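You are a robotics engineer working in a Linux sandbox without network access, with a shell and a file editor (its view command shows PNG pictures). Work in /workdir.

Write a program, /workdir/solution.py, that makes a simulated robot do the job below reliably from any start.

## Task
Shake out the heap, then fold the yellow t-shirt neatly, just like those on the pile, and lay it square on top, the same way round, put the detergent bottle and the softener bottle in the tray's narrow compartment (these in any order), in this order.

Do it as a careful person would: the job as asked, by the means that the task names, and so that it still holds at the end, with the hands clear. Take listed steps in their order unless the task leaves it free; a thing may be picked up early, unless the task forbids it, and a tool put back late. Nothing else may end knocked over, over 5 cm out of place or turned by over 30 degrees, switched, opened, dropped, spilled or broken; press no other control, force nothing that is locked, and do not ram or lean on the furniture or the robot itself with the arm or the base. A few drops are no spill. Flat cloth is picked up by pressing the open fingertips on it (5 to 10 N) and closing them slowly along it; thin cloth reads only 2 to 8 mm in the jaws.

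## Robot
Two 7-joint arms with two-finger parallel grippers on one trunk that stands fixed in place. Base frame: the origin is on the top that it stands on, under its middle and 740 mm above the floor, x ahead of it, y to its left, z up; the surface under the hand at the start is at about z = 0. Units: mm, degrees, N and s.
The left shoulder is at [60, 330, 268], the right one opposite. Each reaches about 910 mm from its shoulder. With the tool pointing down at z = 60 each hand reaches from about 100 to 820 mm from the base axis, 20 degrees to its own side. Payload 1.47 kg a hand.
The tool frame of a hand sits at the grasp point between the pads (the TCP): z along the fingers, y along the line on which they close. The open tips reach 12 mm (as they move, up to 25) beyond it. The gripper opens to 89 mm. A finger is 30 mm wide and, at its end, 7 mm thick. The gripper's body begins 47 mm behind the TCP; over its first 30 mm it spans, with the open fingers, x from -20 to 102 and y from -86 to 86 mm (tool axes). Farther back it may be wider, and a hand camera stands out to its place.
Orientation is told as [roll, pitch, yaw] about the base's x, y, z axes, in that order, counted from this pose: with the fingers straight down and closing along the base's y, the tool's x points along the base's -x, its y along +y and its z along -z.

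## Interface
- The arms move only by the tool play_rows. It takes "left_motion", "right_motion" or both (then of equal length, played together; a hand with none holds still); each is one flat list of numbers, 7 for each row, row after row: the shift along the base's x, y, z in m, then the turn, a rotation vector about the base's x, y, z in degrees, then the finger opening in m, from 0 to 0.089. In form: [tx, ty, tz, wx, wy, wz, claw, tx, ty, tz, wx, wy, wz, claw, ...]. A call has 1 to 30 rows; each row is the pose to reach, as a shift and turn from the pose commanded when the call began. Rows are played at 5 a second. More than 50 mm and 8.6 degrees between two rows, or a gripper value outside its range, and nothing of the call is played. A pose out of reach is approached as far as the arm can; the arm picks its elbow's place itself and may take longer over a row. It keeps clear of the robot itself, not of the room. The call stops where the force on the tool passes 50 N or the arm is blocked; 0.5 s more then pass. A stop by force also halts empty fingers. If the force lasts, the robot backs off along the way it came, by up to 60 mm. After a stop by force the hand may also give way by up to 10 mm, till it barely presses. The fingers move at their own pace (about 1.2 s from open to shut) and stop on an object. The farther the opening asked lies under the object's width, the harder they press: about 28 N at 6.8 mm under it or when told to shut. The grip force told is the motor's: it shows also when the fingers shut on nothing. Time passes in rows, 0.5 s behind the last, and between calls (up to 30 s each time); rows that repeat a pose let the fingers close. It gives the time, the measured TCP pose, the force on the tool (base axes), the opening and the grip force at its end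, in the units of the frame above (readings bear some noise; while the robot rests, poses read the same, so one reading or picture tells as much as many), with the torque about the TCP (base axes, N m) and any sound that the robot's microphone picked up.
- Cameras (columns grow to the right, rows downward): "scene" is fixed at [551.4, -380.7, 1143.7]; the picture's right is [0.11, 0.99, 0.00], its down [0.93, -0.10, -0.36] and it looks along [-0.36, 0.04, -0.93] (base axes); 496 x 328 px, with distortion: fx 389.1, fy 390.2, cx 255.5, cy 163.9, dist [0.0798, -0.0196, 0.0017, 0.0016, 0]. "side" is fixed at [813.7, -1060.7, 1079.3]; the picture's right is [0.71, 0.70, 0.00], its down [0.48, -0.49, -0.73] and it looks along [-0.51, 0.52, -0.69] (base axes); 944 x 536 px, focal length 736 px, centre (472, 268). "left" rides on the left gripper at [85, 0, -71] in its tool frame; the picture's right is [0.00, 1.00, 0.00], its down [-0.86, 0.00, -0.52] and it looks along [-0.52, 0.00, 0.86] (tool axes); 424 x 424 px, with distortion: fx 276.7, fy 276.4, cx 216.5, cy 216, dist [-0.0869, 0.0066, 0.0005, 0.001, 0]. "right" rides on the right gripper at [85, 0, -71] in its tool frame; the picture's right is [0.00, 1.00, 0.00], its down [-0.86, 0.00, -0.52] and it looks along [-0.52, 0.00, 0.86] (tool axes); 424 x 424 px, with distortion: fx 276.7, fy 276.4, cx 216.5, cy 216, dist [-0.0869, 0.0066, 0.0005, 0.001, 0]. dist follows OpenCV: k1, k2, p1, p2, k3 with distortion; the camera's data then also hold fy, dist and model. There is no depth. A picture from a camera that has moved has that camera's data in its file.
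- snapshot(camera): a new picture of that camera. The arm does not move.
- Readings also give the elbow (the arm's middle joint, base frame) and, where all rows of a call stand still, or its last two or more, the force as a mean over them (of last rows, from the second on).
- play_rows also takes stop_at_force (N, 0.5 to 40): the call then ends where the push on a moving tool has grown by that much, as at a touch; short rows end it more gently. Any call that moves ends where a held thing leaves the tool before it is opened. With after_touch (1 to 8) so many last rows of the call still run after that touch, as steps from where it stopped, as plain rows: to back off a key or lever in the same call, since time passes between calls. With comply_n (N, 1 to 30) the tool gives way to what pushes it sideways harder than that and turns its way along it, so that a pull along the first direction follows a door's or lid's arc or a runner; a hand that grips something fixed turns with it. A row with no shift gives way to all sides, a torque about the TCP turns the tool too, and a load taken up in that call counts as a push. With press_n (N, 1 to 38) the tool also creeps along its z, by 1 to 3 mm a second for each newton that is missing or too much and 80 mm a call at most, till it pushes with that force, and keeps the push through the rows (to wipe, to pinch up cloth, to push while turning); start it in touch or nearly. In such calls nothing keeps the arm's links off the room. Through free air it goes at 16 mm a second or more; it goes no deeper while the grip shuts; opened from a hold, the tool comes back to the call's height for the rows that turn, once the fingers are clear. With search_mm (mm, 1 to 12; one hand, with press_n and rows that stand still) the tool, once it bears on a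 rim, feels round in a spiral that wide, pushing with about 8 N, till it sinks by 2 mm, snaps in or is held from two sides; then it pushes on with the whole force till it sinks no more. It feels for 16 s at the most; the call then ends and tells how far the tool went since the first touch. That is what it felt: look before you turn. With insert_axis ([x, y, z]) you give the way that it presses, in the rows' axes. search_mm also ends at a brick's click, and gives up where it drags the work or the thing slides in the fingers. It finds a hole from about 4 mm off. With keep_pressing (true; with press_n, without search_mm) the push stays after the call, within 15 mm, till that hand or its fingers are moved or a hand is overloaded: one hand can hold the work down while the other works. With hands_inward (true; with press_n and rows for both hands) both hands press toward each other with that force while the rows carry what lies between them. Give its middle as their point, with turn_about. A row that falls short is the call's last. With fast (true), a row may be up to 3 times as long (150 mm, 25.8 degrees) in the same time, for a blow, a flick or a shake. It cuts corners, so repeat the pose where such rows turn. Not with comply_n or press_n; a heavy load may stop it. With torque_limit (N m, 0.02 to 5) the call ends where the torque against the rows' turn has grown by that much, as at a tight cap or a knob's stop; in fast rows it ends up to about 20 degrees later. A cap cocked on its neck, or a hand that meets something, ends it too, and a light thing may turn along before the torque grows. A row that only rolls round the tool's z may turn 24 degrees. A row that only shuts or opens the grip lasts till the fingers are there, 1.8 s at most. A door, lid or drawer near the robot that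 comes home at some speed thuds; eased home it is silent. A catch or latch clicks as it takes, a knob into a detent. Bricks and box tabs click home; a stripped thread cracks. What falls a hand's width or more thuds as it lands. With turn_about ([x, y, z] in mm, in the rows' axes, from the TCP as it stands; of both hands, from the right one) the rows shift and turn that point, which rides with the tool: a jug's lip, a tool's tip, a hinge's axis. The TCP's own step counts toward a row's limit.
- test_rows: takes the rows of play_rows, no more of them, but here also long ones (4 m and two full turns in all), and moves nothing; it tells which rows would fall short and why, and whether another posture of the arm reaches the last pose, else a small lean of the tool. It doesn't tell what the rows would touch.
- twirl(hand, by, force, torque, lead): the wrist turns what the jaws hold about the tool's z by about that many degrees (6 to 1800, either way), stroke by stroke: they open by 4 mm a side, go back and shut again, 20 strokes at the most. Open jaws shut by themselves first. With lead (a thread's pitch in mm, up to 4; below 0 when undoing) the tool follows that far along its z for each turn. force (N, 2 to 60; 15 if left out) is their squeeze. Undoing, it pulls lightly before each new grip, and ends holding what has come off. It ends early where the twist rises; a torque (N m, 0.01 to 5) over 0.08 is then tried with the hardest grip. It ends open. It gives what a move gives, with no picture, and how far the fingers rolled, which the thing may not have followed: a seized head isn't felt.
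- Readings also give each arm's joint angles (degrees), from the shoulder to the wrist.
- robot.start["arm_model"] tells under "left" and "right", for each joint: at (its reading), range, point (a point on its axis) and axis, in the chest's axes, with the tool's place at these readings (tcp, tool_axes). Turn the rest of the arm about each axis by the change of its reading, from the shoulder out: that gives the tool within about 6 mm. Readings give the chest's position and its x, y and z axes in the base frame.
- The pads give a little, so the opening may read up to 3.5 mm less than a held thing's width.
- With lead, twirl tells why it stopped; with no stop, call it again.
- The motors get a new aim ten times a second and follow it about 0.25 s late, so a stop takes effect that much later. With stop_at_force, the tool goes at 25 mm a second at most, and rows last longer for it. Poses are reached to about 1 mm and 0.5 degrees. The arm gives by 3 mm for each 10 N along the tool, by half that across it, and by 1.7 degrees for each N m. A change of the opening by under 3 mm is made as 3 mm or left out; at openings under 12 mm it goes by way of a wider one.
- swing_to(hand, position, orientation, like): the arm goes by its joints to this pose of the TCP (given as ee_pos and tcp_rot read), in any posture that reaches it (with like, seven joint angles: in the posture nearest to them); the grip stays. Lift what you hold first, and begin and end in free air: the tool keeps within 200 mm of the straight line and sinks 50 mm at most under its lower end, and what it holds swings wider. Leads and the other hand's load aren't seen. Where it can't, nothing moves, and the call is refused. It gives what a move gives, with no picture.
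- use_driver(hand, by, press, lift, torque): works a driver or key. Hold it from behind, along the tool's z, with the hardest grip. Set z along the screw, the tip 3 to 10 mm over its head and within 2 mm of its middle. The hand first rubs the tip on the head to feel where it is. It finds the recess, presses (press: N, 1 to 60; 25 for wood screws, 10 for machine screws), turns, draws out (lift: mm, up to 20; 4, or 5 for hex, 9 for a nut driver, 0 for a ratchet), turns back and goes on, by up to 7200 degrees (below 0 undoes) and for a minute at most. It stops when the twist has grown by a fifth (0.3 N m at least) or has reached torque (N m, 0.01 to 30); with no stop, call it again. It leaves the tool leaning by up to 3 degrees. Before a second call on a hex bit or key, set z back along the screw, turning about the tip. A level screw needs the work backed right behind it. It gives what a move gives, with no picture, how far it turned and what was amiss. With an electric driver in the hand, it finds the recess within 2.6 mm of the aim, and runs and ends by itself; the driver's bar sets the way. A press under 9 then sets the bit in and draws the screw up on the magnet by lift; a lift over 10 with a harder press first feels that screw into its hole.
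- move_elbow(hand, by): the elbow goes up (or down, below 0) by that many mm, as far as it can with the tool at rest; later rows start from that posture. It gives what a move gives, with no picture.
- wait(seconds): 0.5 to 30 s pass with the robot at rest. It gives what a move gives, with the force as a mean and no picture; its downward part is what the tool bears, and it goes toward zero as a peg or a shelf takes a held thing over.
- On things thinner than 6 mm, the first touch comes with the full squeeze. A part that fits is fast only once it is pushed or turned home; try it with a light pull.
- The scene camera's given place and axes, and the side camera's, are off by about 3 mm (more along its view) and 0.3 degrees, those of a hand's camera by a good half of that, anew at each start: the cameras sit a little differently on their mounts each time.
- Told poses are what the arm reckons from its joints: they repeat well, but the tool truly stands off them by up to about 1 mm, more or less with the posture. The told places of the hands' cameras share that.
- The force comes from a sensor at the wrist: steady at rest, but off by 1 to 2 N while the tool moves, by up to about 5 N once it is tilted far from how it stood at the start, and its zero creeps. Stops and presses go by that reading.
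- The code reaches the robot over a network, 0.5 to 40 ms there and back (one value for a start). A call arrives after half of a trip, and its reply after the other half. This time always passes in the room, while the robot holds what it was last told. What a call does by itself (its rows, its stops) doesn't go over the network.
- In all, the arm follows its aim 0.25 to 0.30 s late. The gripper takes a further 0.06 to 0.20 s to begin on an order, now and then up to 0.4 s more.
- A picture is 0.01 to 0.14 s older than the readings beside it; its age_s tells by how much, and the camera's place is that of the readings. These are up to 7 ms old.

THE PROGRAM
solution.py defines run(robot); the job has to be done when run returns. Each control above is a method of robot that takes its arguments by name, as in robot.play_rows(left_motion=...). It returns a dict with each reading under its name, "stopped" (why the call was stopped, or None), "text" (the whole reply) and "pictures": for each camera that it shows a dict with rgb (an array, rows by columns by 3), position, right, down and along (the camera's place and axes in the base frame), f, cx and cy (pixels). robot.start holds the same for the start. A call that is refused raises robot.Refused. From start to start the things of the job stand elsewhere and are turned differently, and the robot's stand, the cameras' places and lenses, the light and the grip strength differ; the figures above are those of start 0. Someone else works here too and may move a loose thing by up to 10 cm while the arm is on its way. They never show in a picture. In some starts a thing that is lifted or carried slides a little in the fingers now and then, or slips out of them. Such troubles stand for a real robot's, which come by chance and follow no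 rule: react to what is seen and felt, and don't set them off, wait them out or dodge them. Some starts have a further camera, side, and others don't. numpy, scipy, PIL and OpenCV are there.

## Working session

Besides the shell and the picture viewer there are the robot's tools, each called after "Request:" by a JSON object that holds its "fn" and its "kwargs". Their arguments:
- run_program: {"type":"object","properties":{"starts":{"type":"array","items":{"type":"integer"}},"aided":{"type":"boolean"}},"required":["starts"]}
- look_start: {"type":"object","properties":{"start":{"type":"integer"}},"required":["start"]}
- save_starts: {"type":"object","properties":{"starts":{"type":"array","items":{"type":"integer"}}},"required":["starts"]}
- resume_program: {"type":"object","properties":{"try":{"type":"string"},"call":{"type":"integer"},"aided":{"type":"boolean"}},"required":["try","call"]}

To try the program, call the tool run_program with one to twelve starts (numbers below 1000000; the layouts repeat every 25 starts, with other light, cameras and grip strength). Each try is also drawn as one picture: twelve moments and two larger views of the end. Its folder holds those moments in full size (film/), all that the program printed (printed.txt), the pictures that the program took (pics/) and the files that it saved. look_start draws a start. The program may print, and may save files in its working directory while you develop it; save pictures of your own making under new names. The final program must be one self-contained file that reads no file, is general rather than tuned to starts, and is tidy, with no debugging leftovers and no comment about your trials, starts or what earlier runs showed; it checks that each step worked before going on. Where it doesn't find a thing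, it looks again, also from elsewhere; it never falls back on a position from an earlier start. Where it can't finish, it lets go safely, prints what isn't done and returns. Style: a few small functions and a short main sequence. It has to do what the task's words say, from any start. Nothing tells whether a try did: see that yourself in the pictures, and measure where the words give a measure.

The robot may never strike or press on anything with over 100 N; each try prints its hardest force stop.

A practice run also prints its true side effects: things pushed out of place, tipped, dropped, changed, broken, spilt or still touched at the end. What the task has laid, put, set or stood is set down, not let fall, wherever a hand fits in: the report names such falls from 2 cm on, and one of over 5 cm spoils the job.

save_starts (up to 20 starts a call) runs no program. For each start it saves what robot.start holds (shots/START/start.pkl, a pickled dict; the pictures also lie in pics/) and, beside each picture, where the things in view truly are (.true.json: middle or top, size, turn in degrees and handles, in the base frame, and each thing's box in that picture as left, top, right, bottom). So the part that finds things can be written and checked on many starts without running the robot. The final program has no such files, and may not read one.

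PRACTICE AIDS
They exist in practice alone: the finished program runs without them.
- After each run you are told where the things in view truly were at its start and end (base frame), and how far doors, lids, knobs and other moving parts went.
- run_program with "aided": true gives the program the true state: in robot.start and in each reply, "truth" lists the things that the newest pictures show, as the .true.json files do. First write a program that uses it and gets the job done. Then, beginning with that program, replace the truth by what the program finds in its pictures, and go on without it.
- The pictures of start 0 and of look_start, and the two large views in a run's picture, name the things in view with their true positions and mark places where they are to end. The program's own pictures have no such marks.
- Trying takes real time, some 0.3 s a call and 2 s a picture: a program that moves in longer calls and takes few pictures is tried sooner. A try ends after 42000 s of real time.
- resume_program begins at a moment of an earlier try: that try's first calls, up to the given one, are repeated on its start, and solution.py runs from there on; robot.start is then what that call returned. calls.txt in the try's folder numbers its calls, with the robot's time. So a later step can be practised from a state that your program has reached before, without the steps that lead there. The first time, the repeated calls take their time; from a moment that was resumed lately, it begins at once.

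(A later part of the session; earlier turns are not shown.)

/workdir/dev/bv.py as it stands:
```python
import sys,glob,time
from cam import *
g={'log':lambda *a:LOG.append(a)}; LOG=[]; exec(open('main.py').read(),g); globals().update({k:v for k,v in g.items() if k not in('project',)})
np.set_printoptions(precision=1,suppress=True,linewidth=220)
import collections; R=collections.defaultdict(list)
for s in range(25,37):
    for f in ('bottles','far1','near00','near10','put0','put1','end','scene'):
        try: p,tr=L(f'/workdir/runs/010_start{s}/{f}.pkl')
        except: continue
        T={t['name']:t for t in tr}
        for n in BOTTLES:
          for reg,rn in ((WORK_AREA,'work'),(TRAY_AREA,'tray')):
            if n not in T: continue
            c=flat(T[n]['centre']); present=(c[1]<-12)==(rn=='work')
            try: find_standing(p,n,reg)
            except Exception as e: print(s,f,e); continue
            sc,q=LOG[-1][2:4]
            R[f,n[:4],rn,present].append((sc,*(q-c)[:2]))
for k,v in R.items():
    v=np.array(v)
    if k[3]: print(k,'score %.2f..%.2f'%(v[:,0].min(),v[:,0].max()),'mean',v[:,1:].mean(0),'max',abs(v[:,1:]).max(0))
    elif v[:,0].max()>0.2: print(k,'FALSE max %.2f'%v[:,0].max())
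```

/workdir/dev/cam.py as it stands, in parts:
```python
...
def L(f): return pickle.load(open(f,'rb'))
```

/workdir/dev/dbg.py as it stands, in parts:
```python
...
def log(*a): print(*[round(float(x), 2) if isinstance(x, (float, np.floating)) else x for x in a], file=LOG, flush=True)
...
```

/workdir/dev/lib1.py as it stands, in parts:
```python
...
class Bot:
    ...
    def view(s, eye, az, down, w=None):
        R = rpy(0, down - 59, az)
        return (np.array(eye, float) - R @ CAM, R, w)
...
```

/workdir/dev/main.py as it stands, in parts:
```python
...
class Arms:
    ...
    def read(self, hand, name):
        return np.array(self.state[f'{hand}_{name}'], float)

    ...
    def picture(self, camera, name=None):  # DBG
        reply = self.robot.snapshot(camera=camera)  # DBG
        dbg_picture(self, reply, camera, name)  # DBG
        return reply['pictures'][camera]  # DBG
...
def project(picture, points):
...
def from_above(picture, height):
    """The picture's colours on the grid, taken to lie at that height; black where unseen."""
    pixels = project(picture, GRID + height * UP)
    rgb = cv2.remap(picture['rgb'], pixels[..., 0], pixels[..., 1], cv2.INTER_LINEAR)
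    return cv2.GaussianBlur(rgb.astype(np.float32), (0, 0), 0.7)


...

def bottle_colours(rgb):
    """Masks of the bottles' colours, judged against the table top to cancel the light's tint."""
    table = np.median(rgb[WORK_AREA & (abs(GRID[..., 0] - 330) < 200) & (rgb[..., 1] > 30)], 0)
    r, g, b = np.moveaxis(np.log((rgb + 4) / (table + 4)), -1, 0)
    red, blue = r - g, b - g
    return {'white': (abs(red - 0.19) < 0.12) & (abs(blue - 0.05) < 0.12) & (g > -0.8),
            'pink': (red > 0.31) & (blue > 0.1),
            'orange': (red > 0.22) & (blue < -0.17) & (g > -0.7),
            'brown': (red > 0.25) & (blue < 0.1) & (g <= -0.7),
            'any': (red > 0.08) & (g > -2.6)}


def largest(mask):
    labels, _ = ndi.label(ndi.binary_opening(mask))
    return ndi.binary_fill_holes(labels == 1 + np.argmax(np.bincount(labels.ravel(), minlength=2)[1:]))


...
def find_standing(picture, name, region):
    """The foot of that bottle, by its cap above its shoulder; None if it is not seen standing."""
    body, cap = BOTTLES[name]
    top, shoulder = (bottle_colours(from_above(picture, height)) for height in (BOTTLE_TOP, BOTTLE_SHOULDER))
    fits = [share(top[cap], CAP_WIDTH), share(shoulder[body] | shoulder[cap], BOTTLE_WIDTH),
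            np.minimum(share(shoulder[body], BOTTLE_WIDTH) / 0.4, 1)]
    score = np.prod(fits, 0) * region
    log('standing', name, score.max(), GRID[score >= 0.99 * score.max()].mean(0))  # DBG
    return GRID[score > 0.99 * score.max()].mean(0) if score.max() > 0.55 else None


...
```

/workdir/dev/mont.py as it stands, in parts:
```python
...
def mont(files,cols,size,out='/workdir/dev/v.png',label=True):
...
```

```bash
cd /workdir; cat dev/e6.py; ls runs; ls runs/* | head -60
```

```text
PARK = at('left', vec(380, 190, 305), -20, 89)
OVERVIEW = (vec(482, -280, 465), 0, vec(4, 0), 89)
def shirt_in(picture, height=3):
    return largest(yellow(from_above(picture, height)) & (GRID[..., 1] < -12))
def overview(arms, name):
    arms.move(FAST, {'left': [PARK], 'right': [OVERVIEW]})
    return shirt_in(arms.picture('right', name))
def close_together(tips):
    return len(tips) == 2 and norm(tips['left'] - tips['right']) < 190
def both(tips, yaws, grip, lean=vec(0, 0)):
    leans = {h: lean for h in tips}
    if close_together(tips):
        gap = tips['left'] - tips['right']
        facing = max(toward(yaws['right']) @ unit(gap), -toward(yaws['left']) @ unit(gap)) > 0.6
        leans = shared_leans(tips, lean, np.clip(((185 if facing else 165) - norm(gap)) / 4, 0, 8))
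    return {h: at(h, tips[h], yaws[h], grip, leans[h]) for h in tips}
def pinch(arms, grips, opening=30, drift={}, above=80, force=7, tries=2, before=None):
    """grips: hand -> (point, yaw)"""
    tips, yaws = ({h: g[i] for h, g in grips.items()} for i in (0, 1))
    low = both(tips, yaws, opening); high = both({h: p + above * UP for h, p in tips.items()}, yaws, opening)
    ways = {h: [high[h]] for h in grips}
    if close_together(tips):
        ways['left'].insert(0, at('left', high['left'][0] + vec(40, 150, 60), yaws['left'], opening))
    if before: low = {h: (tips[h], *before[h][1:3], opening) for h in grips}
    else: arms.move(FAST, ways)
    for h, (p, yaw, lean, w) in low.items():
        x, y = tool(yaw, lean).apply(np.eye(3)[:2])
        low[h] = (p + UP * (3 + 15 * abs(x[2]) + (opening / 2 + 7) * abs(y[2])), yaw, lean, w)
    arms.move(SLOW, {h: [p] for h, p in low.items()})
    steps = [(0, opening)] + [(1 - w / opening, w) for w in np.arange(opening - 8, 12, -8)] + [(1, 0)] * (2 if drift else 1)
    arms.play({h: [(arms.tip(h) + t * drift.get(h, 0), *arms.pose(h)[1:3], w) for t, w in steps] for h in grips}, press_n=force)
    show(arms, 'pinched')
    missed = {h: g for h, g in grips.items() if arms.read(h, 'grip_width') < 1.3}
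    if missed and tries > 1:
        arms.move(SLOW, {h: [(None, None, None, opening + 10), (arms.tip(h) + 25 * UP, None, None, None)] for h in missed})
        pinch(arms, missed, opening + 10, {}, 25, force + 2, tries - 1, low)
def let_go(arms, hands, away=vec(0, 0, 100), opening=30):
    arms.move(SLOW, {h: [(None, None, None, opening)] for h in hands})
    tips, yaws = {h: arms.tip(h) + away for h in hands}, {h: arms.yaw(h) for h in hands}
    ways = {h: [(arms.tip(h) + 35 * UP, None, None, None), high] for h, high in both(tips, yaws, opening).items()}
    if close_together(tips):
        ways['left'].append(at('left', tips['left'] + vec(0, 150, 60), yaws['left']))
    arms.move(BRISK, ways)
class Pair:
    def __init__(s, arms, span=None):
        s.arms = arms; d = flat(arms.tip('left') - arms.tip('right'))
        s.span = span or norm(d); s.turn = heading(d); s.mid = (arms.tip('left') + arms.tip('right')) / 2
        s.yaw = {h: arms.yaw(h) - s.turn for h in HANDS}
    def move(s, pace, mids, turn=None, lean=vec(0, 0)):
        ways = []
        turns = np.linspace(s.turn, s.turn if turn is None else s.turn + wrap(turn - s.turn), len(mids) + 1)[1:]
        for s.mid, s.turn in zip(mids, turns):
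            half = toward(s.turn) * s.span / 2
            ways.append(both({'left': s.mid + half, 'right': s.mid - half}, {h: s.turn + s.yaw[h] for h in HANDS}, 0, lean))
        return s.arms.move(pace, {h: [w[h] for w in ways] for h in HANDS})
    def stretch(s, limit=1.5, most=7, step=15):
        for i in range(most):
            f = (s.arms.read('right', 'ft_force') - s.arms.read('left', 'ft_force')) @ toward(s.turn) / 2
            log('span', s.span, f)
            if f > limit: break
            s.span += 2 * step if f < 0.6 else step
            s.move(SLOW, [s.mid])
def shake(arms, hands, by, times=2):
    P = {h: arms.pose(h) for h in hands}
    arms.play({h: [(P[h][0] - dz * UP, *P[h][1:]) for dz in (by, 0) * times] for h in hands}, fast=True)

def to_state_a(arms, c):
    arms.move(FAST, {'right': [looking(c + vec(60, -110, 350), 120, 70)], 'left': [at('left', vec(380, 120, 380), -30)]})
    P = GRID[largest(yellow(from_above(arms.picture('right', 'heap'))) & (GRID[..., 1] < -12) & (GRID[..., 0] < 260))]
    t = extreme(P, toward(-65)); d = inward(P, t)
    pinch(arms, {'right': (t + d * 7, jaws_along('right', t, d))})
    arms.move(BRISK, {'right': [(t + vec(60, 0, 275), None, None, 0), at('right', vec(300, -580, 575), -30), at('right', vec(400, -330, 625), 0)]})
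    shake(arms, ['right'], 90)
    arms.move(BRISK, {'right': [at('right', vec(*q), 20) for q in ([360, -90, 565], [360, -90, 475], [360, -260, 235], [360, -540, 65])], 'left': [at('left', vec(340, 220, 420), -50)]})
    arms.move(FAST, {'left': [looking(vec(350, -130, 420), 110, 100)]})
    P = GRID[shirt_in(arms.picture('left', 'drag'))]
    t = extreme(P, toward(90)); d = inward(P, t, 25)
    pinch(arms, {'left': (t + d * 16, jaws_along('left', t, d))}, 34)
    pair = Pair(arms, 440); pair.move(BRISK, [vec(430, -270, 395)], 90); pair.stretch(); pair.span -= 10
    pair.move(BRISK, [vec(x, -280, z) for x, z in [(510, 395), (510, 315), (400, 145), (215, 12)]]); show(arms, 'laid A')
    let_go(arms, HANDS, vec(60, 0, 110))


def to_state_b(arms, turn, start, left, right, end_z):
    m = overview(arms, 'A')
    score, o, a = match(m, hem_end, range(150, 211, 2), 215); u, e = -toward(a), toward(a - 90)
    P = GRID[m]; lo, hi = edges(P[(P - o) @ u > -100], e); o = o + e * ((lo + hi) / 2 - o @ e)
    log('hem', score, o, a, hi - lo)
    if score < 0.75: raise RuntimeError('no hem')
    pinch(arms, {'left': (o + left[0] * e - 12 * u, a + left[1]), 'right': (o + right[0] * e - 12 * u, a + right[1])})
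    pair = Pair(arms); u = toward(turn - 90)
    pair.move(BRISK, [(flat(pair.mid) + start) / 2 + 270 * UP, start + 510 * UP], turn); shake(arms, HANDS, 55); show(arms, 'hem up')
    pair.move((55, 12), [start + u * s + UP * z for s, z in [(0, 465), (70, 400), (165, 240), (365, end_z)]]); show(arms, 'laid B')

def see_collar(arms, hand, turn):
    arms.move(FAST, {hand: [looking(vec(450, -270, 400), 180, 60) if hand == 'right' else looking(vec(340, -30, 400), -95, 62)]})
    m = shirt_in(arms.picture(hand, 'B'))
    score, o, a = match(m, collar_end, range(turn - 110, turn - 69, 2), 160)
    log('collar', score, o, a)
    if score < 0.5: raise RuntimeError('no collar')
    return o, a, m

def hang_by_fold(arms, mid, turn):
    pair = Pair(arms); pair.span = min(pair.span + 10, 385)
    pair.move(BRISK, [flat(pair.mid) + UP * 200, flat(pair.mid) * 0.5 + vec(400, -280) * 0.5 + UP * 400], pair.turn + 0.3 * wrap(turn - pair.turn))
    pair.move(BRISK, [vec(400, -290, 410), vec(380, -290, 410), (vec(380, -290) + mid) / 2 + 410 * UP, mid + UP * 410], turn)
    shake(arms, HANDS, 40, 1); pair.stretch(step=6, limit=1.2); show(arms, 'side up'); side(arms, 'hang_side')
    return pair

def arc(hand, p, yaw, n, d, k, end=12, short=18, lean=vec(0, 0)):
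    return [at(hand, flat(p) + n * (d - short / 2) * (1 - np.cos(f)) + UP * (k * d * np.sin(f) + end * f / np.pi + 3), yaw, 0, lean * f / np.pi) for f in np.linspace(0, np.pi, 7)[1:]]

def pile_of(robot):
    t = truth(robot, 'folded yellow t-shirt'); log('pile', t['centre'], t['yaw'])
    return flat(t['centre']), toward(t['yaw'] % 180 - 90)

def finish(arms, c, hands, away, opening):
    show(arms, 'on pile'); let_go(arms, hands, away, opening)
    arms.move(FAST, {'left': [at('left', vec(370, 480, 330), 20, 89)], 'right': [at('right', c + vec(0, -200, 260), 0, 89), looking(c + vec(90, 0, 400), 180, 70)]})
    arms.picture('right', 'end'); side(arms, 'end_side'); show(arms, 'end')

def to_pile(arms, robot, last):
    c, g = pile_of(robot); near = c - g * 114.5; pair = Pair(arms)
    pair.move(SLOW, [flat(pair.mid) + UP * 150, flat(pair.mid) + UP * 310]); side(arms, 'carry_side')
    top = near + g * 0 + UP * 310
    pair.move(BRISK, [pair.mid + (top - pair.mid) * f for f in (0.2, 0.4, 0.6, 0.8, 1)], heading(g) + 90, -g * 15); side(arms, 'over_side')
    pair.move(SLOW, [near + g * s + UP * z for s, z in [(-25, 290), (-15, 235), (70, 160), (140, 95), (last, 68)]], lean=-g * 10)
    finish(arms, c, HANDS, g * 10 + UP * 120, 36)

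def strip_box(m, turn=90):
    P = GRID[m]; rect = cv2.minAreaRect(P[:, :2].astype(np.float32))
    turn = turn + (rect[2] - turn + 45) % 90 - 45
    a, n = toward(turn), toward(turn - 90); (a0, a1), (n0, n1) = edges(P, a, 0.3), edges(P, n)
    log('box', turn, 'along', a0, a1, a1 - a0, 'across', n0, n1, n1 - n0, 'rect', rect[1])
    return turn, a, n, a0, a1, n0, n1

def classic(arms, robot, k):
    to_state_b(arms, 90, vec(265, -260), (94, 90), (-115, 90), 20)
    let_go(arms, ['right'], vec(-40, 0, 130)); o, a, m = see_collar(arms, 'right', 90)
    pinch(arms, {'right': (o + toward(a + 90) * 94 + toward(a) * 44, a)}, 34)
    turn = 94; u = toward(turn - 90); end = vec(510, -350)
    pair = hang_by_fold(arms, end - u * 345, turn)
    pair.move(SLOW, [end - u * s + UP * z for s, z in [(345, 365), (280, 310), (215, 205), (100, 75), (0, 12)]]); show(arms, 'laid C')
    F1 = pair.mid @ u
    let_go(arms, HANDS); m = overview(arms, 'C'); P = GRID[m]; a = toward(turn)
    a0, a1 = (P @ a).min(), edges(P[P @ u > F1 - 220], a)[1]
    n0, n1 = edges(P[P @ a > a1 - 200], u)
    log('C', a0, a1, n0, n1, n1 - n0, 'F1', F1)
    F2 = n1 - 185
    hem = extreme(P[P @ a > a1 - 60], unit(a - u)); pl = a * (a1 - 25) + u * (hem @ u + 13)
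    Q = P[P @ a < a0 + 240]; cuff = extreme(Q, unit(-u - 0.35 * a)); pr = cuff + inward(P, cuff, 30) * 20
    while norm(flat(pr - SHOULDER['right'])) < 208: pr = pr + 3 * unit(u - 0.3 * a)
    log('fold2', pl, pr)
    pinch(arms, {'left': (pl, turn + 180), 'right': (pr, turn + 180)}, 32)
    arms.move((35, 8), {'left': arc('left', pl, turn + 180, u, F2 - pl @ u, 1.3, short=8), 'right': arc('right', pr, turn + 180, u, F2 - pr @ u, 0.8, short=12)}); show(arms, 'folded 2')
    let_go(arms, HANDS, vec(20, 0, 110)); m = overview(arms, 'D')
    turn, a, n, a0, a1, n0, n1 = strip_box(m, turn); P = GRID[m]; n0, n1 = edges(P[P @ a > a1 - 60], n); mid = a * (a1 - 18) + n * (n0 + n1) / 2; s = 64
    pinch(arms, {'left': (mid + n * s + 4 * UP, turn - 90), 'right': (mid - n * s + 4 * UP, turn + 78)}, 44)
    pair = Pair(arms); far = a0 + 225
    drag = far + 345 - (a1 - 18)
    pair.move(SLOW, [mid + a * 50 + UP * 90, mid + a * drag + UP * 150]); show(arms, 'dragged'); side(arms, 'dragged_side')
    home = mid + a * (far + 45 - (a1 - 18))
    pair.move(SLOW, [home + a * s + UP * z for s, z in [(240, 200), (150, 185), (70, 115), (0, 25)]]); show(arms, 'halved')
    let_go(arms, HANDS, opening=36); m = overview(arms, 'E')
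    turn, a, n, a0, a1, n0, n1 = strip_box(m, turn); P = GRID[m]; n0, n1 = edges(P[P @ a > a1 - 60], n); mid = a * (a1 - 18) + n * (n0 + n1) / 2 + 10 * UP
    pinch(arms, {'left': (mid + n * 75, turn - 90), 'right': (mid - n * 75, turn - 90)}, 54)
    to_pile(arms, robot, 212)

def ninja(arms, robot, k):
    to_state_b(arms, 70, vec(310, -195), (115, -90), (-94, -90), 45)
    let_go(arms, ['left'], vec(-40, 0, 130)); o, a, m = see_collar(arms, 'left', 70)
    pinch(arms, {'left': (o - toward(a + 90) * 94 + toward(a) * 44, a)}, 34)
    u = toward(20); H = vec(378, -282) - 79 * u
    pair = hang_by_fold(arms, H - 60 * u, 110)
    pair.move(SLOW, [H + x * u + z * UP for x, z in [(-60, 365), (10, 310), (80, 215), (200, 125), (298, 100)]]); show(arms, 'flap laid'); side(arms, 'C_side')
    pair.move(SLOW, [H + x * u + z * UP for x, z in [(250, 170), (178, 180), (108, 100), (73, 45), (0, 16)]]); show(arms, 'folded')
    let_go(arms, HANDS, vec(30, 0, 110)); m = overview(arms, 'D')
    turn, a, n, a0, a1, n0, n1 = strip_box(m, 110); P = GRID[m]; n0, n1 = edges(P[abs(P @ a - a1 + 215) < 40], n)
    mid = a * (a1 - 200) + n * (n0 + n1) / 2 + 3 * UP
    w, s, d = [(30, (n1 - n0) / 2 - 9, 6), (50, (n1 - n0) / 2 - 16, 4)][(k // 3) % 2]
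    pinch(arms, {'left': (mid + n * s, turn + 180), 'right': (mid - n * s, turn + 180)}, w, drift={'left': -n * d, 'right': n * d})
    to_pile(arms, robot, 200)

def half_first(arms, robot, k):
    to_state_b(arms, 90, vec(255, -260), (112, -90), (-112, 90), 20)
    let_go(arms, HANDS, vec(-40, 0, 130)); m = overview(arms, 'B')
    score, o, a = match(m, collar_end, range(-20, 21, 2), 160); log('collar', score, o, a); u, e = toward(a), toward(a + 90)
    P = GRID[m]; n0, n1 = edges(P[abs((P - o) @ u - 222) < 25], e); mid = o + u * 222; mid = mid + e * ((n0 + n1) / 2 - mid @ e); s = (n1 - n0) / 2 - 32
    pinch(arms, {'left': (mid + e * s, a - 90), 'right': (mid - e * s, a - 90)}, 34)
    pair = Pair(arms); pair.move(BRISK, [flat(pair.mid) + 140 * UP, vec(265, -240, 290)], 90); shake(arms, HANDS, 30, 1); side(arms, 'hang_side')
    pair.move(SLOW, [vec(x, -240, z) for x, z in [(265, 245), (330, 190), (410, 80), (505, 14)]]); show(arms, 'laid half')
    let_go(arms, HANDS); m = overview(arms, 'C')
    score, o, a = match(m, collar_end, range(-20, 21, 2), 160); u, e = toward(a), toward(a + 90)
    P = GRID[m]; far = edges(P[abs((P - o) @ e - 94) < 30], u)[1] - o @ u; log('collar', score, o, a, far)
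    w = [40, 56][(k // 3) % 2]
    pinch(arms, {'left': (o + e * 92 + u * 48 + 3 * UP, a), 'right': (o + e * 92 + u * (far - 18) + 3 * UP, a)}, w)
    c, g = pile_of(robot); n = toward(heading(g) - 90); c0 = c; c = c + g * ((48 + far - 18) / 2 - far / 2) + 46 * UP
    pair = Pair(arms); pair.move(SLOW, [flat(pair.mid) + 150 * UP + vec(0, 70), flat(pair.mid) + 400 * UP + vec(0, 170)]); side(arms, 'carry_side')
    pair.move(BRISK, [(pair.mid + c + 380 * UP) / 2, c - n * 140 + 385 * UP], heading(g) + 180); shake(arms, HANDS, 20, 1); show(arms, 'over'); side(arms, 'over_side')
    pair.move(SLOW, [c + n * s + UP * z for s, z in [(-135, 355), (-70, 310), (30, 235), (130, 160), (186, 130)]]); side(arms, 'C_side')
    pair.move(SLOW, [c + n * s + UP * z for s, z in [(140, 175), (70, 178), (10, 110), (-20, 55), (-94 + w / 2, 24)]])
    finish(arms, c0, HANDS, UP * 120, 40)

def run(robot):
    arms = Arms(robot); k = which(robot)
    try:
        to_state_a(arms, flat(truth(robot, 'yellow t-shirt')['centre']))
        (classic, ninja, half_first)[k % 3](arms, robot, k)
    except Exception:
        import traceback; log(traceback.format_exc())
003_start8
004_start8
005_start1
005_start13
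005_start3
005_start8
006_start0
006_start1
006_start10
006_start11
006_start2
006_start3
006_start4
006_start5
006_start6
006_start7
006_start8
006_start9
007_start12
007_start13
007_start14
007_start15
007_start16
007_start17
007_start18
007_start19
007_start20
007_start21
007_start22
007_start23
008_start0
008_start1
008_start10
008_start11
008_start2
008_start3
008_start4
008_start5
008_start6
008_start7
008_start8
008_start9
009_start12
009_start13
009_start14
009_start15
009_start16
009_start17
009_start18
009_start19
009_start20
009_start21
009_start22
009_start23
010_start25
010_start26
010_start27
010_start28
010_start29
010_start30
010_start31
010_start32
010_start33
010_start34
010_start35
010_start36
runs/003_start8:
pics

runs/004_start8:
c2.pkl
calls.txt
film
film.png
heap.pkl
heap2.pkl
l2.pkl
pics
pile.pkl
printed.txt
s1.pkl
s2.pkl
solution.py

runs/005_start1:
above.pkl
c2.pkl
calls.txt
film
film.png
heap.pkl
l1.pkl
l2.pkl
pics
pinched.pkl
printed.txt
s1.pkl
s2.pkl
solution.py

runs/005_start13:
above.pkl
c2.pkl
calls.txt
film
film.png
heap.pkl
l1.pkl
l2.pkl
pics
pinched.pkl
printed.txt
s1.pkl
s2.pkl
solution.py

runs/005_start3:
above.pkl
c2.pkl
calls.txt
film
film.png
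heap.pkl
l1.pkl
l2.pkl
pics
```

View /workdir/start0/pics/000_side.png

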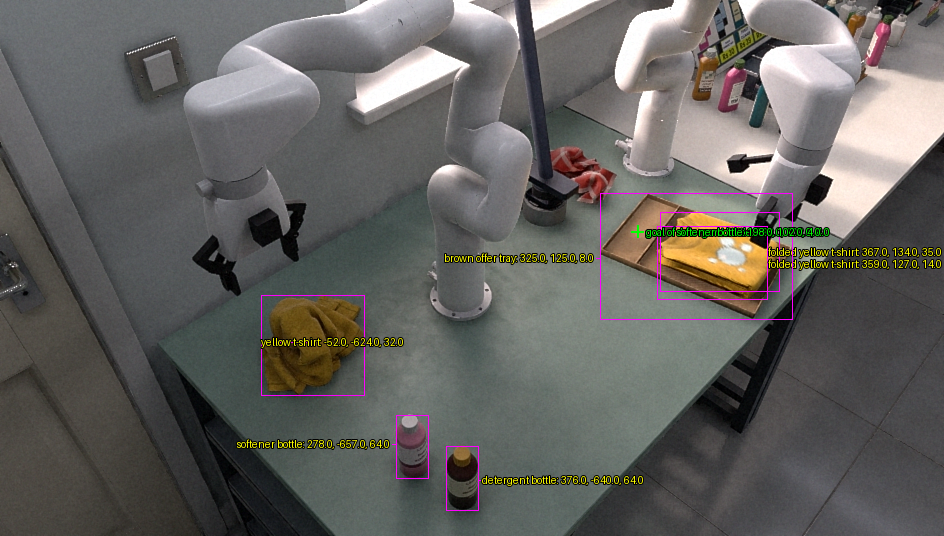

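```bash
cd /workdir; sed -n 350,378p dev/main.py; cat dev/cam.py dev/top.py dev/endv.py dev/mont.py; cd dev; python3 bv.py
```

```text
    window = np.s_[max(rows.min() - 10, 0):rows.max() + 10, max(columns.min() - 10, 0):columns.max() + 10]
    half = int(size / CELL)
    image = np.pad(mask[window] * np.float32(2) - 1, half, constant_values=-1)
    x, y = np.mgrid[-half:half + 1, -half:half + 1] * CELL
    for direction in map(toward, angles):
        inside = np.nan_to_num(depth(direction[0] * x + direction[1] * y, direction[0] * y - direction[1] * x), nan=99)
        weight = np.where(abs(inside) < 20, np.clip(inside / 3, -1, 1), 0).astype(np.float32)
        score = cv2.matchTemplate(image, weight, cv2.TM_CCORR) / abs(weight).sum()
        if score.max() > best[0]:
            best = score.max(), GRID[window][np.unravel_index(score.argmax(), score.shape)], direction
    return best


def square_end(width, length):
    return lambda along, across: np.where(along < length, np.minimum(along, width / 2 - abs(across)), np.nan)


def collar_end(along, across):
    outline = np.interp(abs(across), [0, 35, 48, 54, 62, 135], [16, 12, 0, 0, 12, 43])
    return np.where(abs(across) < 95, along - outline, np.nan)


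class Shirt:
    """The yellow cloth in a picture: its outline, its points and the print on its chest."""

    def __init__(self, picture, height=3, region=WORK_AREA):
        cloth = yellow(from_above(picture, height)) & region
        self.mask = largest(cloth)
import numpy as np, cv2, pickle, json
def axes(p): return np.array([p['right'],p['down'],p['along']],float)
def project(p,P):
    P=np.asarray(P,float); c=(P-np.array(p['position']))@axes(p).T
    z=np.where(c[...,2]>1,c[...,2],np.nan); x=c[...,0]/z; y=c[...,1]/z
    k1,k2,p1,p2,k3=p.get('dist',np.zeros(5)); r2=x*x+y*y
    r2=np.where(r2<2.2,r2,np.nan)
    g=1+r2*(k1+r2*(k2+r2*k3))
    return np.stack([p['f']*(x*g+2*p1*x*y+p2*(r2+2*x*x))+p['cx'], p.get('fy',p['f'])*(y*g+p1*(r2+2*y*y)+2*p2*x*y)+p['cy']],-1)
def rays(p,uv):
    K=np.array([[p['f'],0,p['cx']],[0,p.get('fy',p['f']),p['cy']],[0,0,1]])
    n=cv2.undistortPoints(np.asarray(uv,float).reshape(-1,1,2),K,np.array(p.get('dist',np.zeros(5)),float)).reshape(-1,2)
    d=np.c_[n,np.ones(len(n))]@axes(p); return d/np.linalg.norm(d,axis=1)[:,None]
def onplane(p,uv,z=0):
    d=rays(p,uv); o=np.array(p['position']); return o+d*((z-o[2])/d[:,2])[:,None]
def ortho(p,x0,x1,y0,y1,z=0,res=1.):
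    X,Y=np.meshgrid(np.arange(x0,x1,res),np.arange(y0,y1,res),indexing='ij')
    uv=np.nan_to_num(project(p,np.stack([X,Y,np.full_like(X,z,dtype=float)],-1)),nan=-99).astype(np.float32)
    return cv2.remap(p['rgb'],uv[...,0],uv[...,1],cv2.INTER_CUBIC)
def tri(ps,uvs):
    A=np.zeros((3,3));b=np.zeros(3)
    for p,uv in zip(ps,uvs):
        d=rays(p,[uv])[0]; M=np.eye(3)-np.outer(d,d); A+=M; b+=M@np.array(p['position'])
    return np.linalg.solve(A,b)
def start(s): return pickle.load(open(f'/workdir/shots/{s}/start.pkl','rb'))
def things(s):
    import glob
    th={}
    for f in glob.glob(f'/workdir/shots/{s}/pics/*.true.json'):
        for t in json.load(open(f))['things']:
            if t['name'] not in th or t.get('centre',[0,0,0])[2]>th[t['name']].get('centre',[0,0,0])[2]: th[t['name']]=t
    return th
def L(f): return pickle.load(open(f,'rb'))
import sys
from cam import *
from mont import mont
def top(f,box=(80,620,-580,60),res=1.3,z=0,marks=True):
    try: p,tr=L(f)
    except Exception: return np.zeros((int((box[1]-box[0])/res),int((box[3]-box[2])/res),3),np.uint8)
    im=ortho(p,*box,z=z,res=res)[:,:,::-1].copy()
    im=np.clip(255*(im/np.percentile(im,99.5))**0.8,0,255).astype(np.uint8)
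    for t in (tr or []) if marks else []:
        if t['name']=='yellow t-shirt':
            for i,q in enumerate(t['own_corners']+[t['neck']]):
                q=onplane(p,[np.nan_to_num(project(p,q))],z)[0]
                u=(int((q[1]-box[2])/res),int((q[0]-box[0])/res)); cv2.circle(im,u,2,(255,0,0),-1); cv2.putText(im,str(i+1),u,0,0.45,(0,0,255),1)
    cv2.putText(im,f.split('/')[-2][4:]+' '+f.split('/')[-1][:-4],(3,14),0,0.5,(255,255,255),1)
    return im
if __name__=='__main__':
    run,names,starts,cols,size=sys.argv[1:6]
    box=tuple(map(float,sys.argv[6].split(','))) if len(sys.argv)>6 else (80,620,-580,60)
    res=max(box[1]-box[0],box[3]-box[2])/int(size)
    mont([top(f'/workdir/runs/{run}_start{s}/{n}.pkl',box,res) for s in starts.split(',') for n in names.split(',')],int(cols),int(size))
import sys
from cam import *
from mont import mont
def pile(run,s):
    import re
    t=things(int(s)%25)['folded yellow t-shirt']; return np.array(t['centre'][:2],float), t['yaw']%180-90
def endv(run,s,name='end',z=60,half=170,res=0.9):
    f=f'/workdir/runs/{run}_start{s}/{name}.pkl'
    n=int(2*half/res)
    try: p,tr=L(f)
    except Exception: return np.zeros((n,n,3),np.uint8)
    c,a=pile(run,s); g=np.array([np.cos(np.radians(a)),np.sin(np.radians(a))]); e=np.array([-g[1],g[0]])
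    U,V=np.meshgrid(np.arange(n)*res-half,np.arange(n)*res-half,indexing='ij')
    P=np.dstack([c+U[...,None]*g+V[...,None]*e,np.full_like(U,z)])
    uv=np.nan_to_num(project(p,P),nan=-99).astype(np.float32)
    im=cv2.remap(p['rgb'],uv[...,0],uv[...,1],cv2.INTER_CUBIC)[:,:,::-1]
    im=np.clip(255*(im/np.percentile(im,99.5))**0.9,0,255).astype(np.uint8).copy()
    px=lambda u,v:(int((v+half)/res),int((u+half)/res))
    cv2.rectangle(im,px(-114.5,-94.5),px(114.5,94.5),(255,0,0),1); cv2.rectangle(im,px(-139.5,-119.5),px(139.5,119.5),(0,0,255),1)
    for t in (tr or []):
        if t['name']=='yellow t-shirt':
            for i,q in enumerate(t['own_corners']+[t['neck']]):
                d=np.array(q[:2])-c; u=px(d@g,d@e); cv2.circle(im,u,2,(255,0,0),-1); cv2.putText(im,str(i+1),u,0,0.45,(0,0,255),1)
    cv2.putText(im,f'{s} {name}',(3,14),0,0.5,(255,255,255),1)
    return im
if __name__=='__main__':
    run,names,starts,cols,size=sys.argv[1:6]
    mont([endv(run,s,n,res=340/int(size)) for s in starts.split(',') for n in names.split(',')],int(cols),int(size))
import sys,cv2,numpy as np,pickle
def load(f):
    if f.endswith('.pkl'):
        p=pickle.load(open(f,'rb')); p=p[0] if isinstance(p,tuple) else p
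        return p['rgb'][:,:,::-1].copy()
    return cv2.imread(f)
def mont(files,cols,size,out='/workdir/dev/v.png',label=True):
    ims=[]
    for f in files:
        crop=None
        if isinstance(f,str):
            name=f
            if '@' in f: f,c=f.split('@'); crop=list(map(int,c.split(',')))
            try: im=load(f)
            except Exception: im=None
            if im is None: im=np.zeros((10,10,3),np.uint8)
        else: im=f; name=''
        if crop: im=im[crop[1]:crop[3],crop[0]:crop[2]]
        s=size/max(im.shape[:2]); im=cv2.resize(im,None,fx=s,fy=s,interpolation=cv2.INTER_CUBIC if s>1 else cv2.INTER_AREA)
        if label: cv2.putText(im,name.replace('runs/','').replace('pics/','').split('@')[0][-30:],(3,12),0,0.4,(255,255,255),1)
        ims.append(im)
    rows=[]
    for i in range(0,len(ims),cols):
        r=ims[i:i+cols]; H=max(a.shape[0] for a in r)
        r=np.hstack([np.pad(a,((0,H-a.shape[0]),(0,0),(0,0))) for a in r]); rows.append(r)
    W=max(r.shape[1] for r in rows)
    cv2.imwrite(out,np.vstack([np.pad(r,((0,0),(0,W-r.shape[1]),(0,0))) for r in rows]))
if __name__=='__main__': mont(sys.argv[3:],int(sys.argv[1]),int(sys.argv[2]))
('bottles', 'soft', 'work', np.True_) score 0.97..1.00 mean [2.5 1.4] max [5. 4.]
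('bottles', 'dete', 'work', np.True_) score 0.88..0.94 mean [1.  0.7] max [4. 3.]
('near00', 'soft', 'work', np.True_) score 0.20..0.99 mean [-6.9 -0.8] max [12.3  3. ]
('near00', 'dete', 'work', np.True_) score 0.74..0.93 mean [-0.9 -0.3] max [7. 4.]
('end', 'soft', 'work', np.True_) score 0.00..0.00 mean [-74. 258.] max [ 74. 258.]
('end', 'dete', 'work', np.True_) score 0.00..0.00 mean [-142.  626.] max [142. 626.]
('end', 'dete', 'tray', np.False_) FALSE max 0.50
('scene', 'soft', 'work', np.True_) score 0.00..1.00 mean [-114.7  168.1] max [453. 446.]
('scene', 'dete', 'work', np.True_) score 0.18..0.91 mean [-210.3   27.3] max [461. 108.]
('scene', 'dete', 'tray', np.False_) FALSE max 0.88
('far1', 'soft', 'tray', np.True_) score 0.00..0.00 mean [-148.2 -355.5] max [449. 447.]
('far1', 'dete', 'work', np.True_) score 0.88..0.95 mean [1.1 0.5] max [4. 2.]
('near10', 'soft', 'tray', np.True_) score 0.00..0.00 mean [ -18.5 -408.6] max [ 82. 447.]
('near10', 'dete', 'work', np.True_) score 0.83..0.92 mean [1.6 0.2] max [4. 2.]
('put0', 'soft', 'tray', np.True_) score 0.00..0.99 mean [   4.5 -266.4] max [ 76. 447.]
('put0', 'dete', 'work', np.True_) score 0.00..0.00 mean [-263.9  455.2] max [574. 597.]
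('put0', 'dete', 'tray', np.False_) FALSE max 0.53
('put1', 'soft', 'tray', np.True_) score 0.00..0.99 mean [ -1.  -38.1] max [ 24. 447.]
('put1', 'dete', 'tray', np.True_) score 0.00..1.00 mean [ 18.2 -21.2] max [ 71.8 349. ]
('end', 'soft', 'tray', np.True_) score 0.88..0.99 mean [-2.9  1.6] max [9.1 5.3]
('end', 'dete', 'tray', np.True_) score 0.93..1.00 mean [20.8 -0.3] max [61. 10.]
numpy/_core/fromnumeric.py:3860: RuntimeWarning: Mean of empty slice.
  return _methods._mean(a, axis=axis, dtype=dtype,
numpy/_core/_methods.py:136: RuntimeWarning: invalid value encountered in divide
  ret = um.true_divide(
```

```bash
cd /workdir/runs; python3 ../dev/mont.py 5 300 010_start{25,28,31}/{bottles,near00,near10,put1,end}.pkl
```

```text
(no output)
```

View /workdir/dev/v.png

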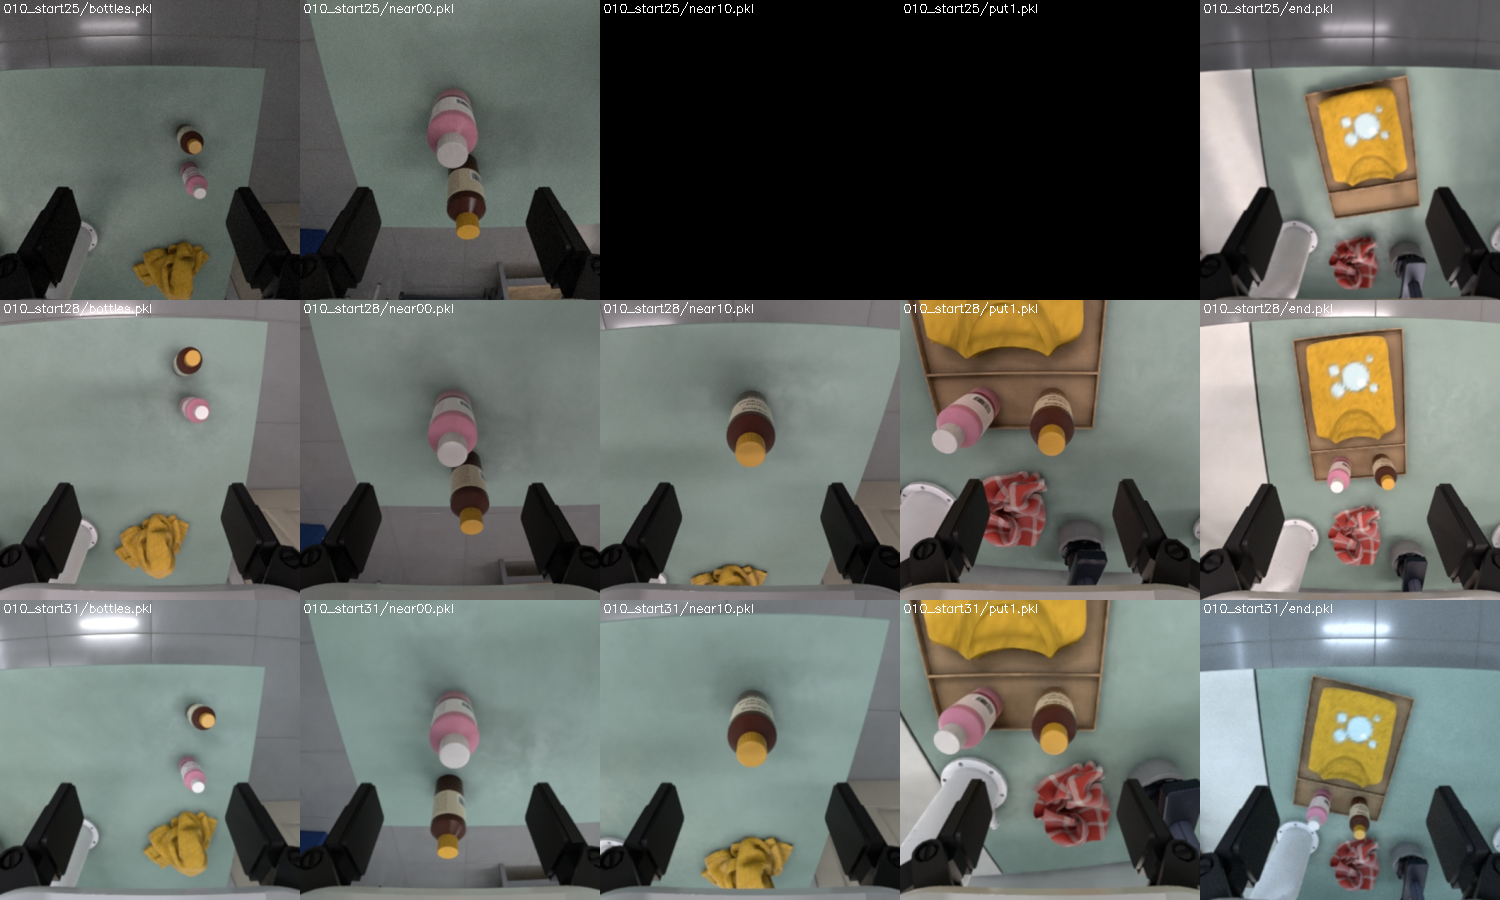

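```bash
cd /workdir/dev; cat > bm.py <<'E'
import sys
from cam import *
from mont import mont
g={'log':lambda *a:0}; exec(open('main.py').read(),g)
ims=[]
for s in range(25,37,2):
  for f,n in (('near00','softener bottle'),):
    p,tr=L(f'/workdir/runs/010_start{s}/{f}.pkl'); c=[t for t in tr if t['name']==n][0]['centre']
    i,j=int((c[0]+260)/2),int((c[1]+860)/2)
    for h in (127,88):
        rgb=g['from_above'](p,h); m=g['bottle_colours'](rgb); w=np.s_[i-35:i+35,j-35:j+35]
        a=np.ascontiguousarray(rgb[w][:,:,::-1]).astype(np.uint8); b=np.zeros_like(a)
        for k,col in (('any',(60,60,60)),('white',(255,255,255)),('pink',(200,100,255)),('orange',(0,160,255)),('brown',(20,50,120))): b[m[k][w]]=col
        for im in (a,b):
            im=cv2.resize(im,None,fx=3,fy=3,interpolation=0); cv2.circle(im,(106,106),int((12.7 if h==127 else 24)*1.5),(0,255,0),1); ims.append(im)
mont(ims,8,190)
E
python3 bm.py
```

```text
(no output)
```

View /workdir/dev/v.png

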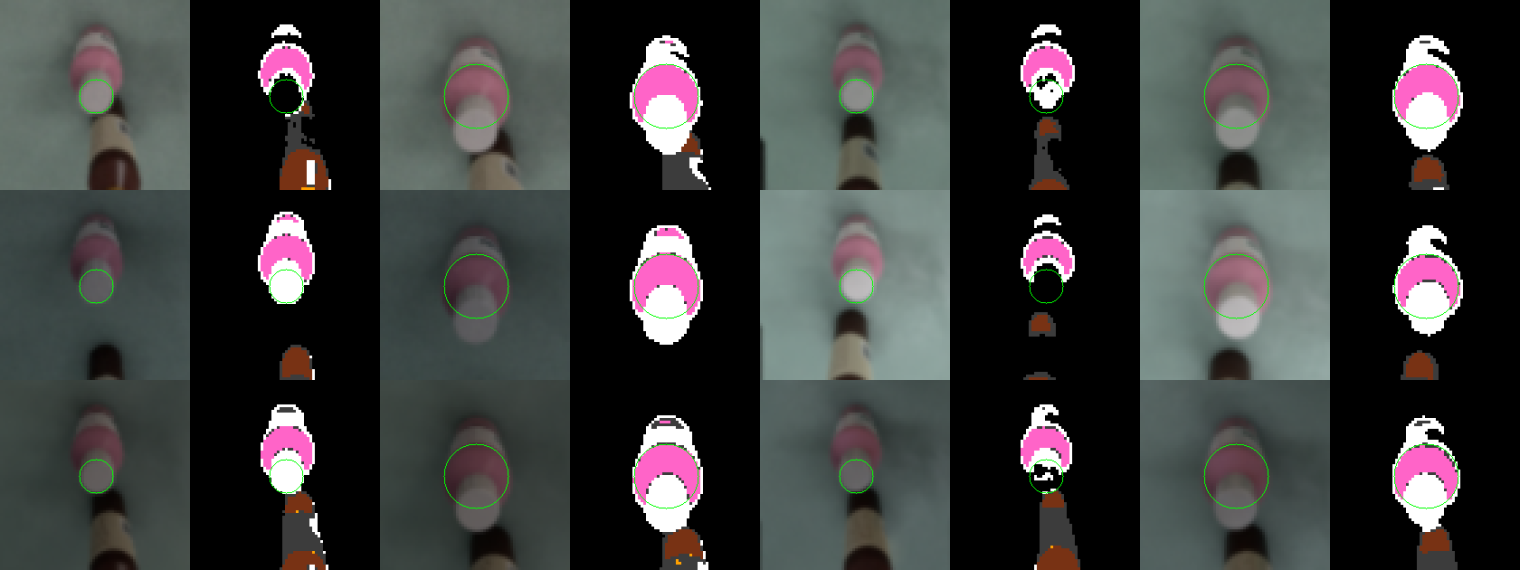

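```bash
cd /workdir/dev; python3 - <<'E'
s=open('main.py').read()
old=s[s.index('def bottle_colours(rgb):'):s.index('def largest(mask):')]
new='''def table_colour(picture):
    """The table top is the least red thing in view."""
    pixels = cv2.blur(picture['rgb'], (7, 7)).reshape(-1, 3) + 4.0
    pixels = pixels[pixels[:, 1] > 0.5 * np.median(pixels[:, 1])]
    order = np.argsort(pixels[:, 0] / pixels[:, 1])
    return np.median(pixels[order[len(order) // 10:len(order) // 3]], 0)


def bottle_colours(picture, height):
    """Masks of the bottles' colours, judged against the table top to cancel the light's tint."""
    r, g, b = np.moveaxis(np.log((from_above(picture, height) + 4) / table_colour(picture)), -1, 0)
    red, blue = r - g, b - g
    return {'white': (abs(red - 0.21) < 0.12) & (abs(blue - 0.05) < 0.12) & (g > -0.8),
            'pink': (red > 0.33) & (blue > 0.1),
            'orange': (red > 0.24) & (blue < -0.17) & (g > -0.7),
            'brown': (red > 0.27) & (blue < 0.1) & (g <= -0.7),
            'any': (red > 0.1) & (g > -2.6)}


'''
s=s.replace(old,new).replace("bottle_colours(from_above(picture, height)) for height","bottle_colours(picture, height) for height")
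open('main.py','w').write(s)
E
sed -i "s/'end','scene'/'end'/" bv.py; python3 bv.py
```

```text
('bottles', 'soft', 'work', np.True_) score 0.98..1.00 mean [3.1 1.4] max [6.6 3.5]
('bottles', 'dete', 'work', np.True_) score 0.88..0.94 mean [1.  0.7] max [4.  3.3]
('near00', 'soft', 'work', np.True_) score 0.88..0.99 mean [-2.4 -0.2] max [4. 3.]
('near00', 'dete', 'work', np.True_) score 0.85..0.96 mean [-0.2 -0.3] max [6. 4.]
('end', 'soft', 'work', np.True_) score 0.00..0.00 mean [-74. 258.] max [ 74. 258.]
('end', 'dete', 'work', np.True_) score 0.00..0.00 mean [-140.  626.] max [140. 626.]
('end', 'dete', 'tray', np.False_) FALSE max 0.49
('far1', 'soft', 'tray', np.True_) score 0.00..0.00 mean [-147.5 -356.3] max [427. 447.]
('far1', 'dete', 'work', np.True_) score 0.88..0.94 mean [1.2 0.5] max [4. 2.]
('near10', 'soft', 'tray', np.True_) score 0.00..0.00 mean [ -18.5 -408.6] max [ 82. 447.]
('near10', 'dete', 'work', np.True_) score 0.84..0.92 mean [1.4 0.3] max [4. 2.]
('put0', 'soft', 'tray', np.True_) score 0.86..0.97 mean [-1.5 -0.3] max [4. 2.]
('put0', 'dete', 'work', np.True_) score 0.00..0.00 mean [-236.9  440. ] max [328. 459.]
('put0', 'dete', 'tray', np.False_) FALSE max 0.89
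('put1', 'soft', 'tray', np.True_) score 0.80..0.97 mean [-1.9  1.3] max [6. 5.]
('put1', 'dete', 'tray', np.True_) score 0.95..1.00 mean [3.  1.6] max [29.7 19. ]
('end', 'soft', 'tray', np.True_) score 0.48..1.00 mean [0.1 0.8] max [9.  4.6]
('end', 'dete', 'tray', np.True_) score 0.90..1.00 mean [20.8 -2. ] max [66.6 17.2]
```

```bash
cd /workdir/dev; cat > bc.py <<'E'
from cam import *
g={'log':lambda *a:0}; exec(open('main.py').read(),g)
import collections; R=collections.defaultdict(list)
np.set_printoptions(precision=2,suppress=True,linewidth=220)
for s in range(25,37):
  for f in ('bottles','near10','put0','put1','end'):
    try: p,tr=L(f'/workdir/runs/010_start{s}/{f}.pkl')
    except: continue
    T={t['name']:t for t in tr}; tab=g['table_colour'](p); im=cv2.GaussianBlur(p['rgb'].astype(np.float32),(0,0),1)
    def col(P,k):
        u,v=np.nan_to_num(project(p,P),nan=-9).round().astype(int)
        if 0<=u<424 and 0<=v<424:
            r,gg,b=np.log((im[v,u]+4)/tab); R[f,k].append((r-gg,b-gg,gg))
    for n in ('detergent bottle','softener bottle'):
        if n in T:
            c=np.array([*T[n]['centre'][:2],0.]); d=np.array(p['position'])-c; d[2]=0; d/=np.linalg.norm(d)
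            if (c[1]>-12)==(f in('put0','put1','end')):
                col(c+[0,0,127],n[:4]+'cap'); col(c+d*19+[0,0,96],n[:4]+'body')
    if f=='put0' and 'softener bottle' in T:
        col(np.array([*T['softener bottle']['centre'][:2],4.])+[0,-100,0],'tray')
    if f=='end' and 'folded yellow t-shirt' in T: col(np.array([*T['folded yellow t-shirt']['centre'][:2],46.])+[-40,70,0],'shirt')
for k,v in sorted(R.items(),key=lambda kv:kv[0][1]): v=np.array(v); print(k,len(v),np.median(v,0),v.min(0),v.max(0))
E
python3 bc.py
```

```text
('bottles', 'detebody') 12 [ 0.65 -0.1  -1.25] [ 0.57 -0.18 -1.74] [ 0.82  0.02 -1.05]
('near10', 'detebody') 11 [ 0.75 -0.12 -1.67] [ 0.71 -0.21 -2.09] [ 0.81  0.03 -1.51]
('put1', 'detebody') 11 [ 0.75 -0.19 -1.55] [ 0.68 -0.31 -2.04] [ 0.8  -0.15 -1.19]
('end', 'detebody') 11 [ 0.66 -0.23 -1.51] [ 0.61 -0.34 -1.84] [ 0.82 -0.13 -1.23]
('bottles', 'detecap') 12 [ 0.36 -0.42  0.15] [ 0.34 -0.78  0.09] [ 0.42 -0.28  0.22]
('near10', 'detecap') 11 [ 0.4  -0.69 -0.07] [ 0.38 -0.91 -0.17] [ 0.44 -0.6  -0.03]
('put1', 'detecap') 11 [ 0.38 -0.58  0.18] [ 0.33 -0.72  0.01] [ 0.41 -0.33  0.33]
('end', 'detecap') 11 [ 0.36 -0.46  0.16] [ 0.26 -0.71  0.05] [ 0.39 -0.25  0.39]
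('end', 'shirt') 12 [ 0.37 -1.01 -0.01] [ 0.36 -1.22 -0.31] [ 0.38 -0.95  0.13]
('bottles', 'softbody') 12 [ 0.53  0.2  -0.19] [ 0.52  0.19 -0.26] [ 0.58  0.23 -0.11]
('put0', 'softbody') 11 [ 0.54  0.19 -0.25] [ 0.5   0.15 -0.6 ] [ 0.57  0.27 -0.06]
('put1', 'softbody') 11 [ 0.54  0.19 -0.34] [ 0.51  0.14 -0.77] [ 0.59  0.24 -0.19]
('end', 'softbody') 11 [ 0.53  0.18 -0.31] [ 0.51  0.13 -0.6 ] [ 0.56  0.29 -0.16]
('bottles', 'softcap') 12 [0.15 0.05 0.44] [0.13 0.04 0.4 ] [0.17 0.06 0.48]
('put0', 'softcap') 11 [0.15 0.05 0.46] [0.12 0.04 0.09] [0.16 0.1  0.62]
('put1', 'softcap') 11 [0.15 0.05 0.44] [0.12 0.03 0.1 ] [0.18 0.1  0.55]
('end', 'softcap') 11 [0.14 0.05 0.47] [0.08 0.04 0.17] [0.15 0.1  0.55]
('put0', 'tray') 11 [ 0.31 -0.2  -0.09] [ 0.3  -0.22 -0.42] [ 0.33 -0.17  0.04]
```

```bash
cd /workdir/dev; python3 - <<'E'
s=open('main.py').read()
s=s.replace("(abs(red - 0.21) < 0.12) & (abs(blue - 0.05) < 0.12) & (g > -0.8)","(abs(red - 0.2) < 0.13) & (abs(blue - 0.05) < 0.12) & (g > -0.8)")
s=s.replace("(red > 0.24) & (blue < -0.17) & (g > -0.7)","(red > 0.22) & (blue < -0.22) & (g > -0.9)").replace("(red > 0.27) & (blue < 0.1) & (g <= -0.7)","(red > 0.3) & (blue < 0.1) & (g <= -0.9)")
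open('main.py','w').write(s)
E
python3 bv.py
```

```text
('bottles', 'soft', 'work', np.True_) score 0.98..1.00 mean [2.6 1.2] max [5.8 3.6]
('bottles', 'dete', 'work', np.True_) score 0.80..0.93 mean [1.1 0.7] max [4.  3.3]
('near00', 'soft', 'work', np.True_) score 0.88..1.00 mean [-2.4 -0.2] max [5. 3.]
('near00', 'dete', 'work', np.True_) score 0.72..0.91 mean [-0.7 -0.4] max [6. 4.]
('end', 'soft', 'work', np.True_) score 0.00..0.00 mean [-74. 258.] max [ 74. 258.]
('end', 'dete', 'work', np.True_) score 0.00..0.00 mean [-147.  439.] max [147. 439.]
('end', 'dete', 'tray', np.False_) FALSE max 0.41
('far1', 'soft', 'tray', np.True_) score 0.00..0.00 mean [-118.2 -368.9] max [427. 447.]
('far1', 'dete', 'work', np.True_) score 0.80..0.93 mean [1.  0.6] max [3. 2.]
('near10', 'soft', 'tray', np.True_) score 0.00..0.00 mean [ -18.5 -408.6] max [ 82. 447.]
('near10', 'dete', 'work', np.True_) score 0.83..0.92 mean [1.2 0.2] max [3. 2.]
('put0', 'soft', 'tray', np.True_) score 0.89..0.99 mean [-2.1 -0.1] max [4. 2.]
('put0', 'dete', 'work', np.True_) score 0.00..0.00 mean [-236.9  440. ] max [328. 459.]
('put0', 'dete', 'tray', np.False_) FALSE max 0.73
('put1', 'soft', 'tray', np.True_) score 0.83..0.99 mean [-2.6  2.4] max [6. 6.]
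('put1', 'dete', 'tray', np.True_) score 0.89..0.99 mean [-0.2 -0.1] max [3. 2.]
('end', 'soft', 'tray', np.True_) score 0.88..1.00 mean [-2.3  1.4] max [8.2 5.3]
('end', 'dete', 'tray', np.True_) score 0.84..0.97 mean [-0.2  0.7] max [6. 5.]
```

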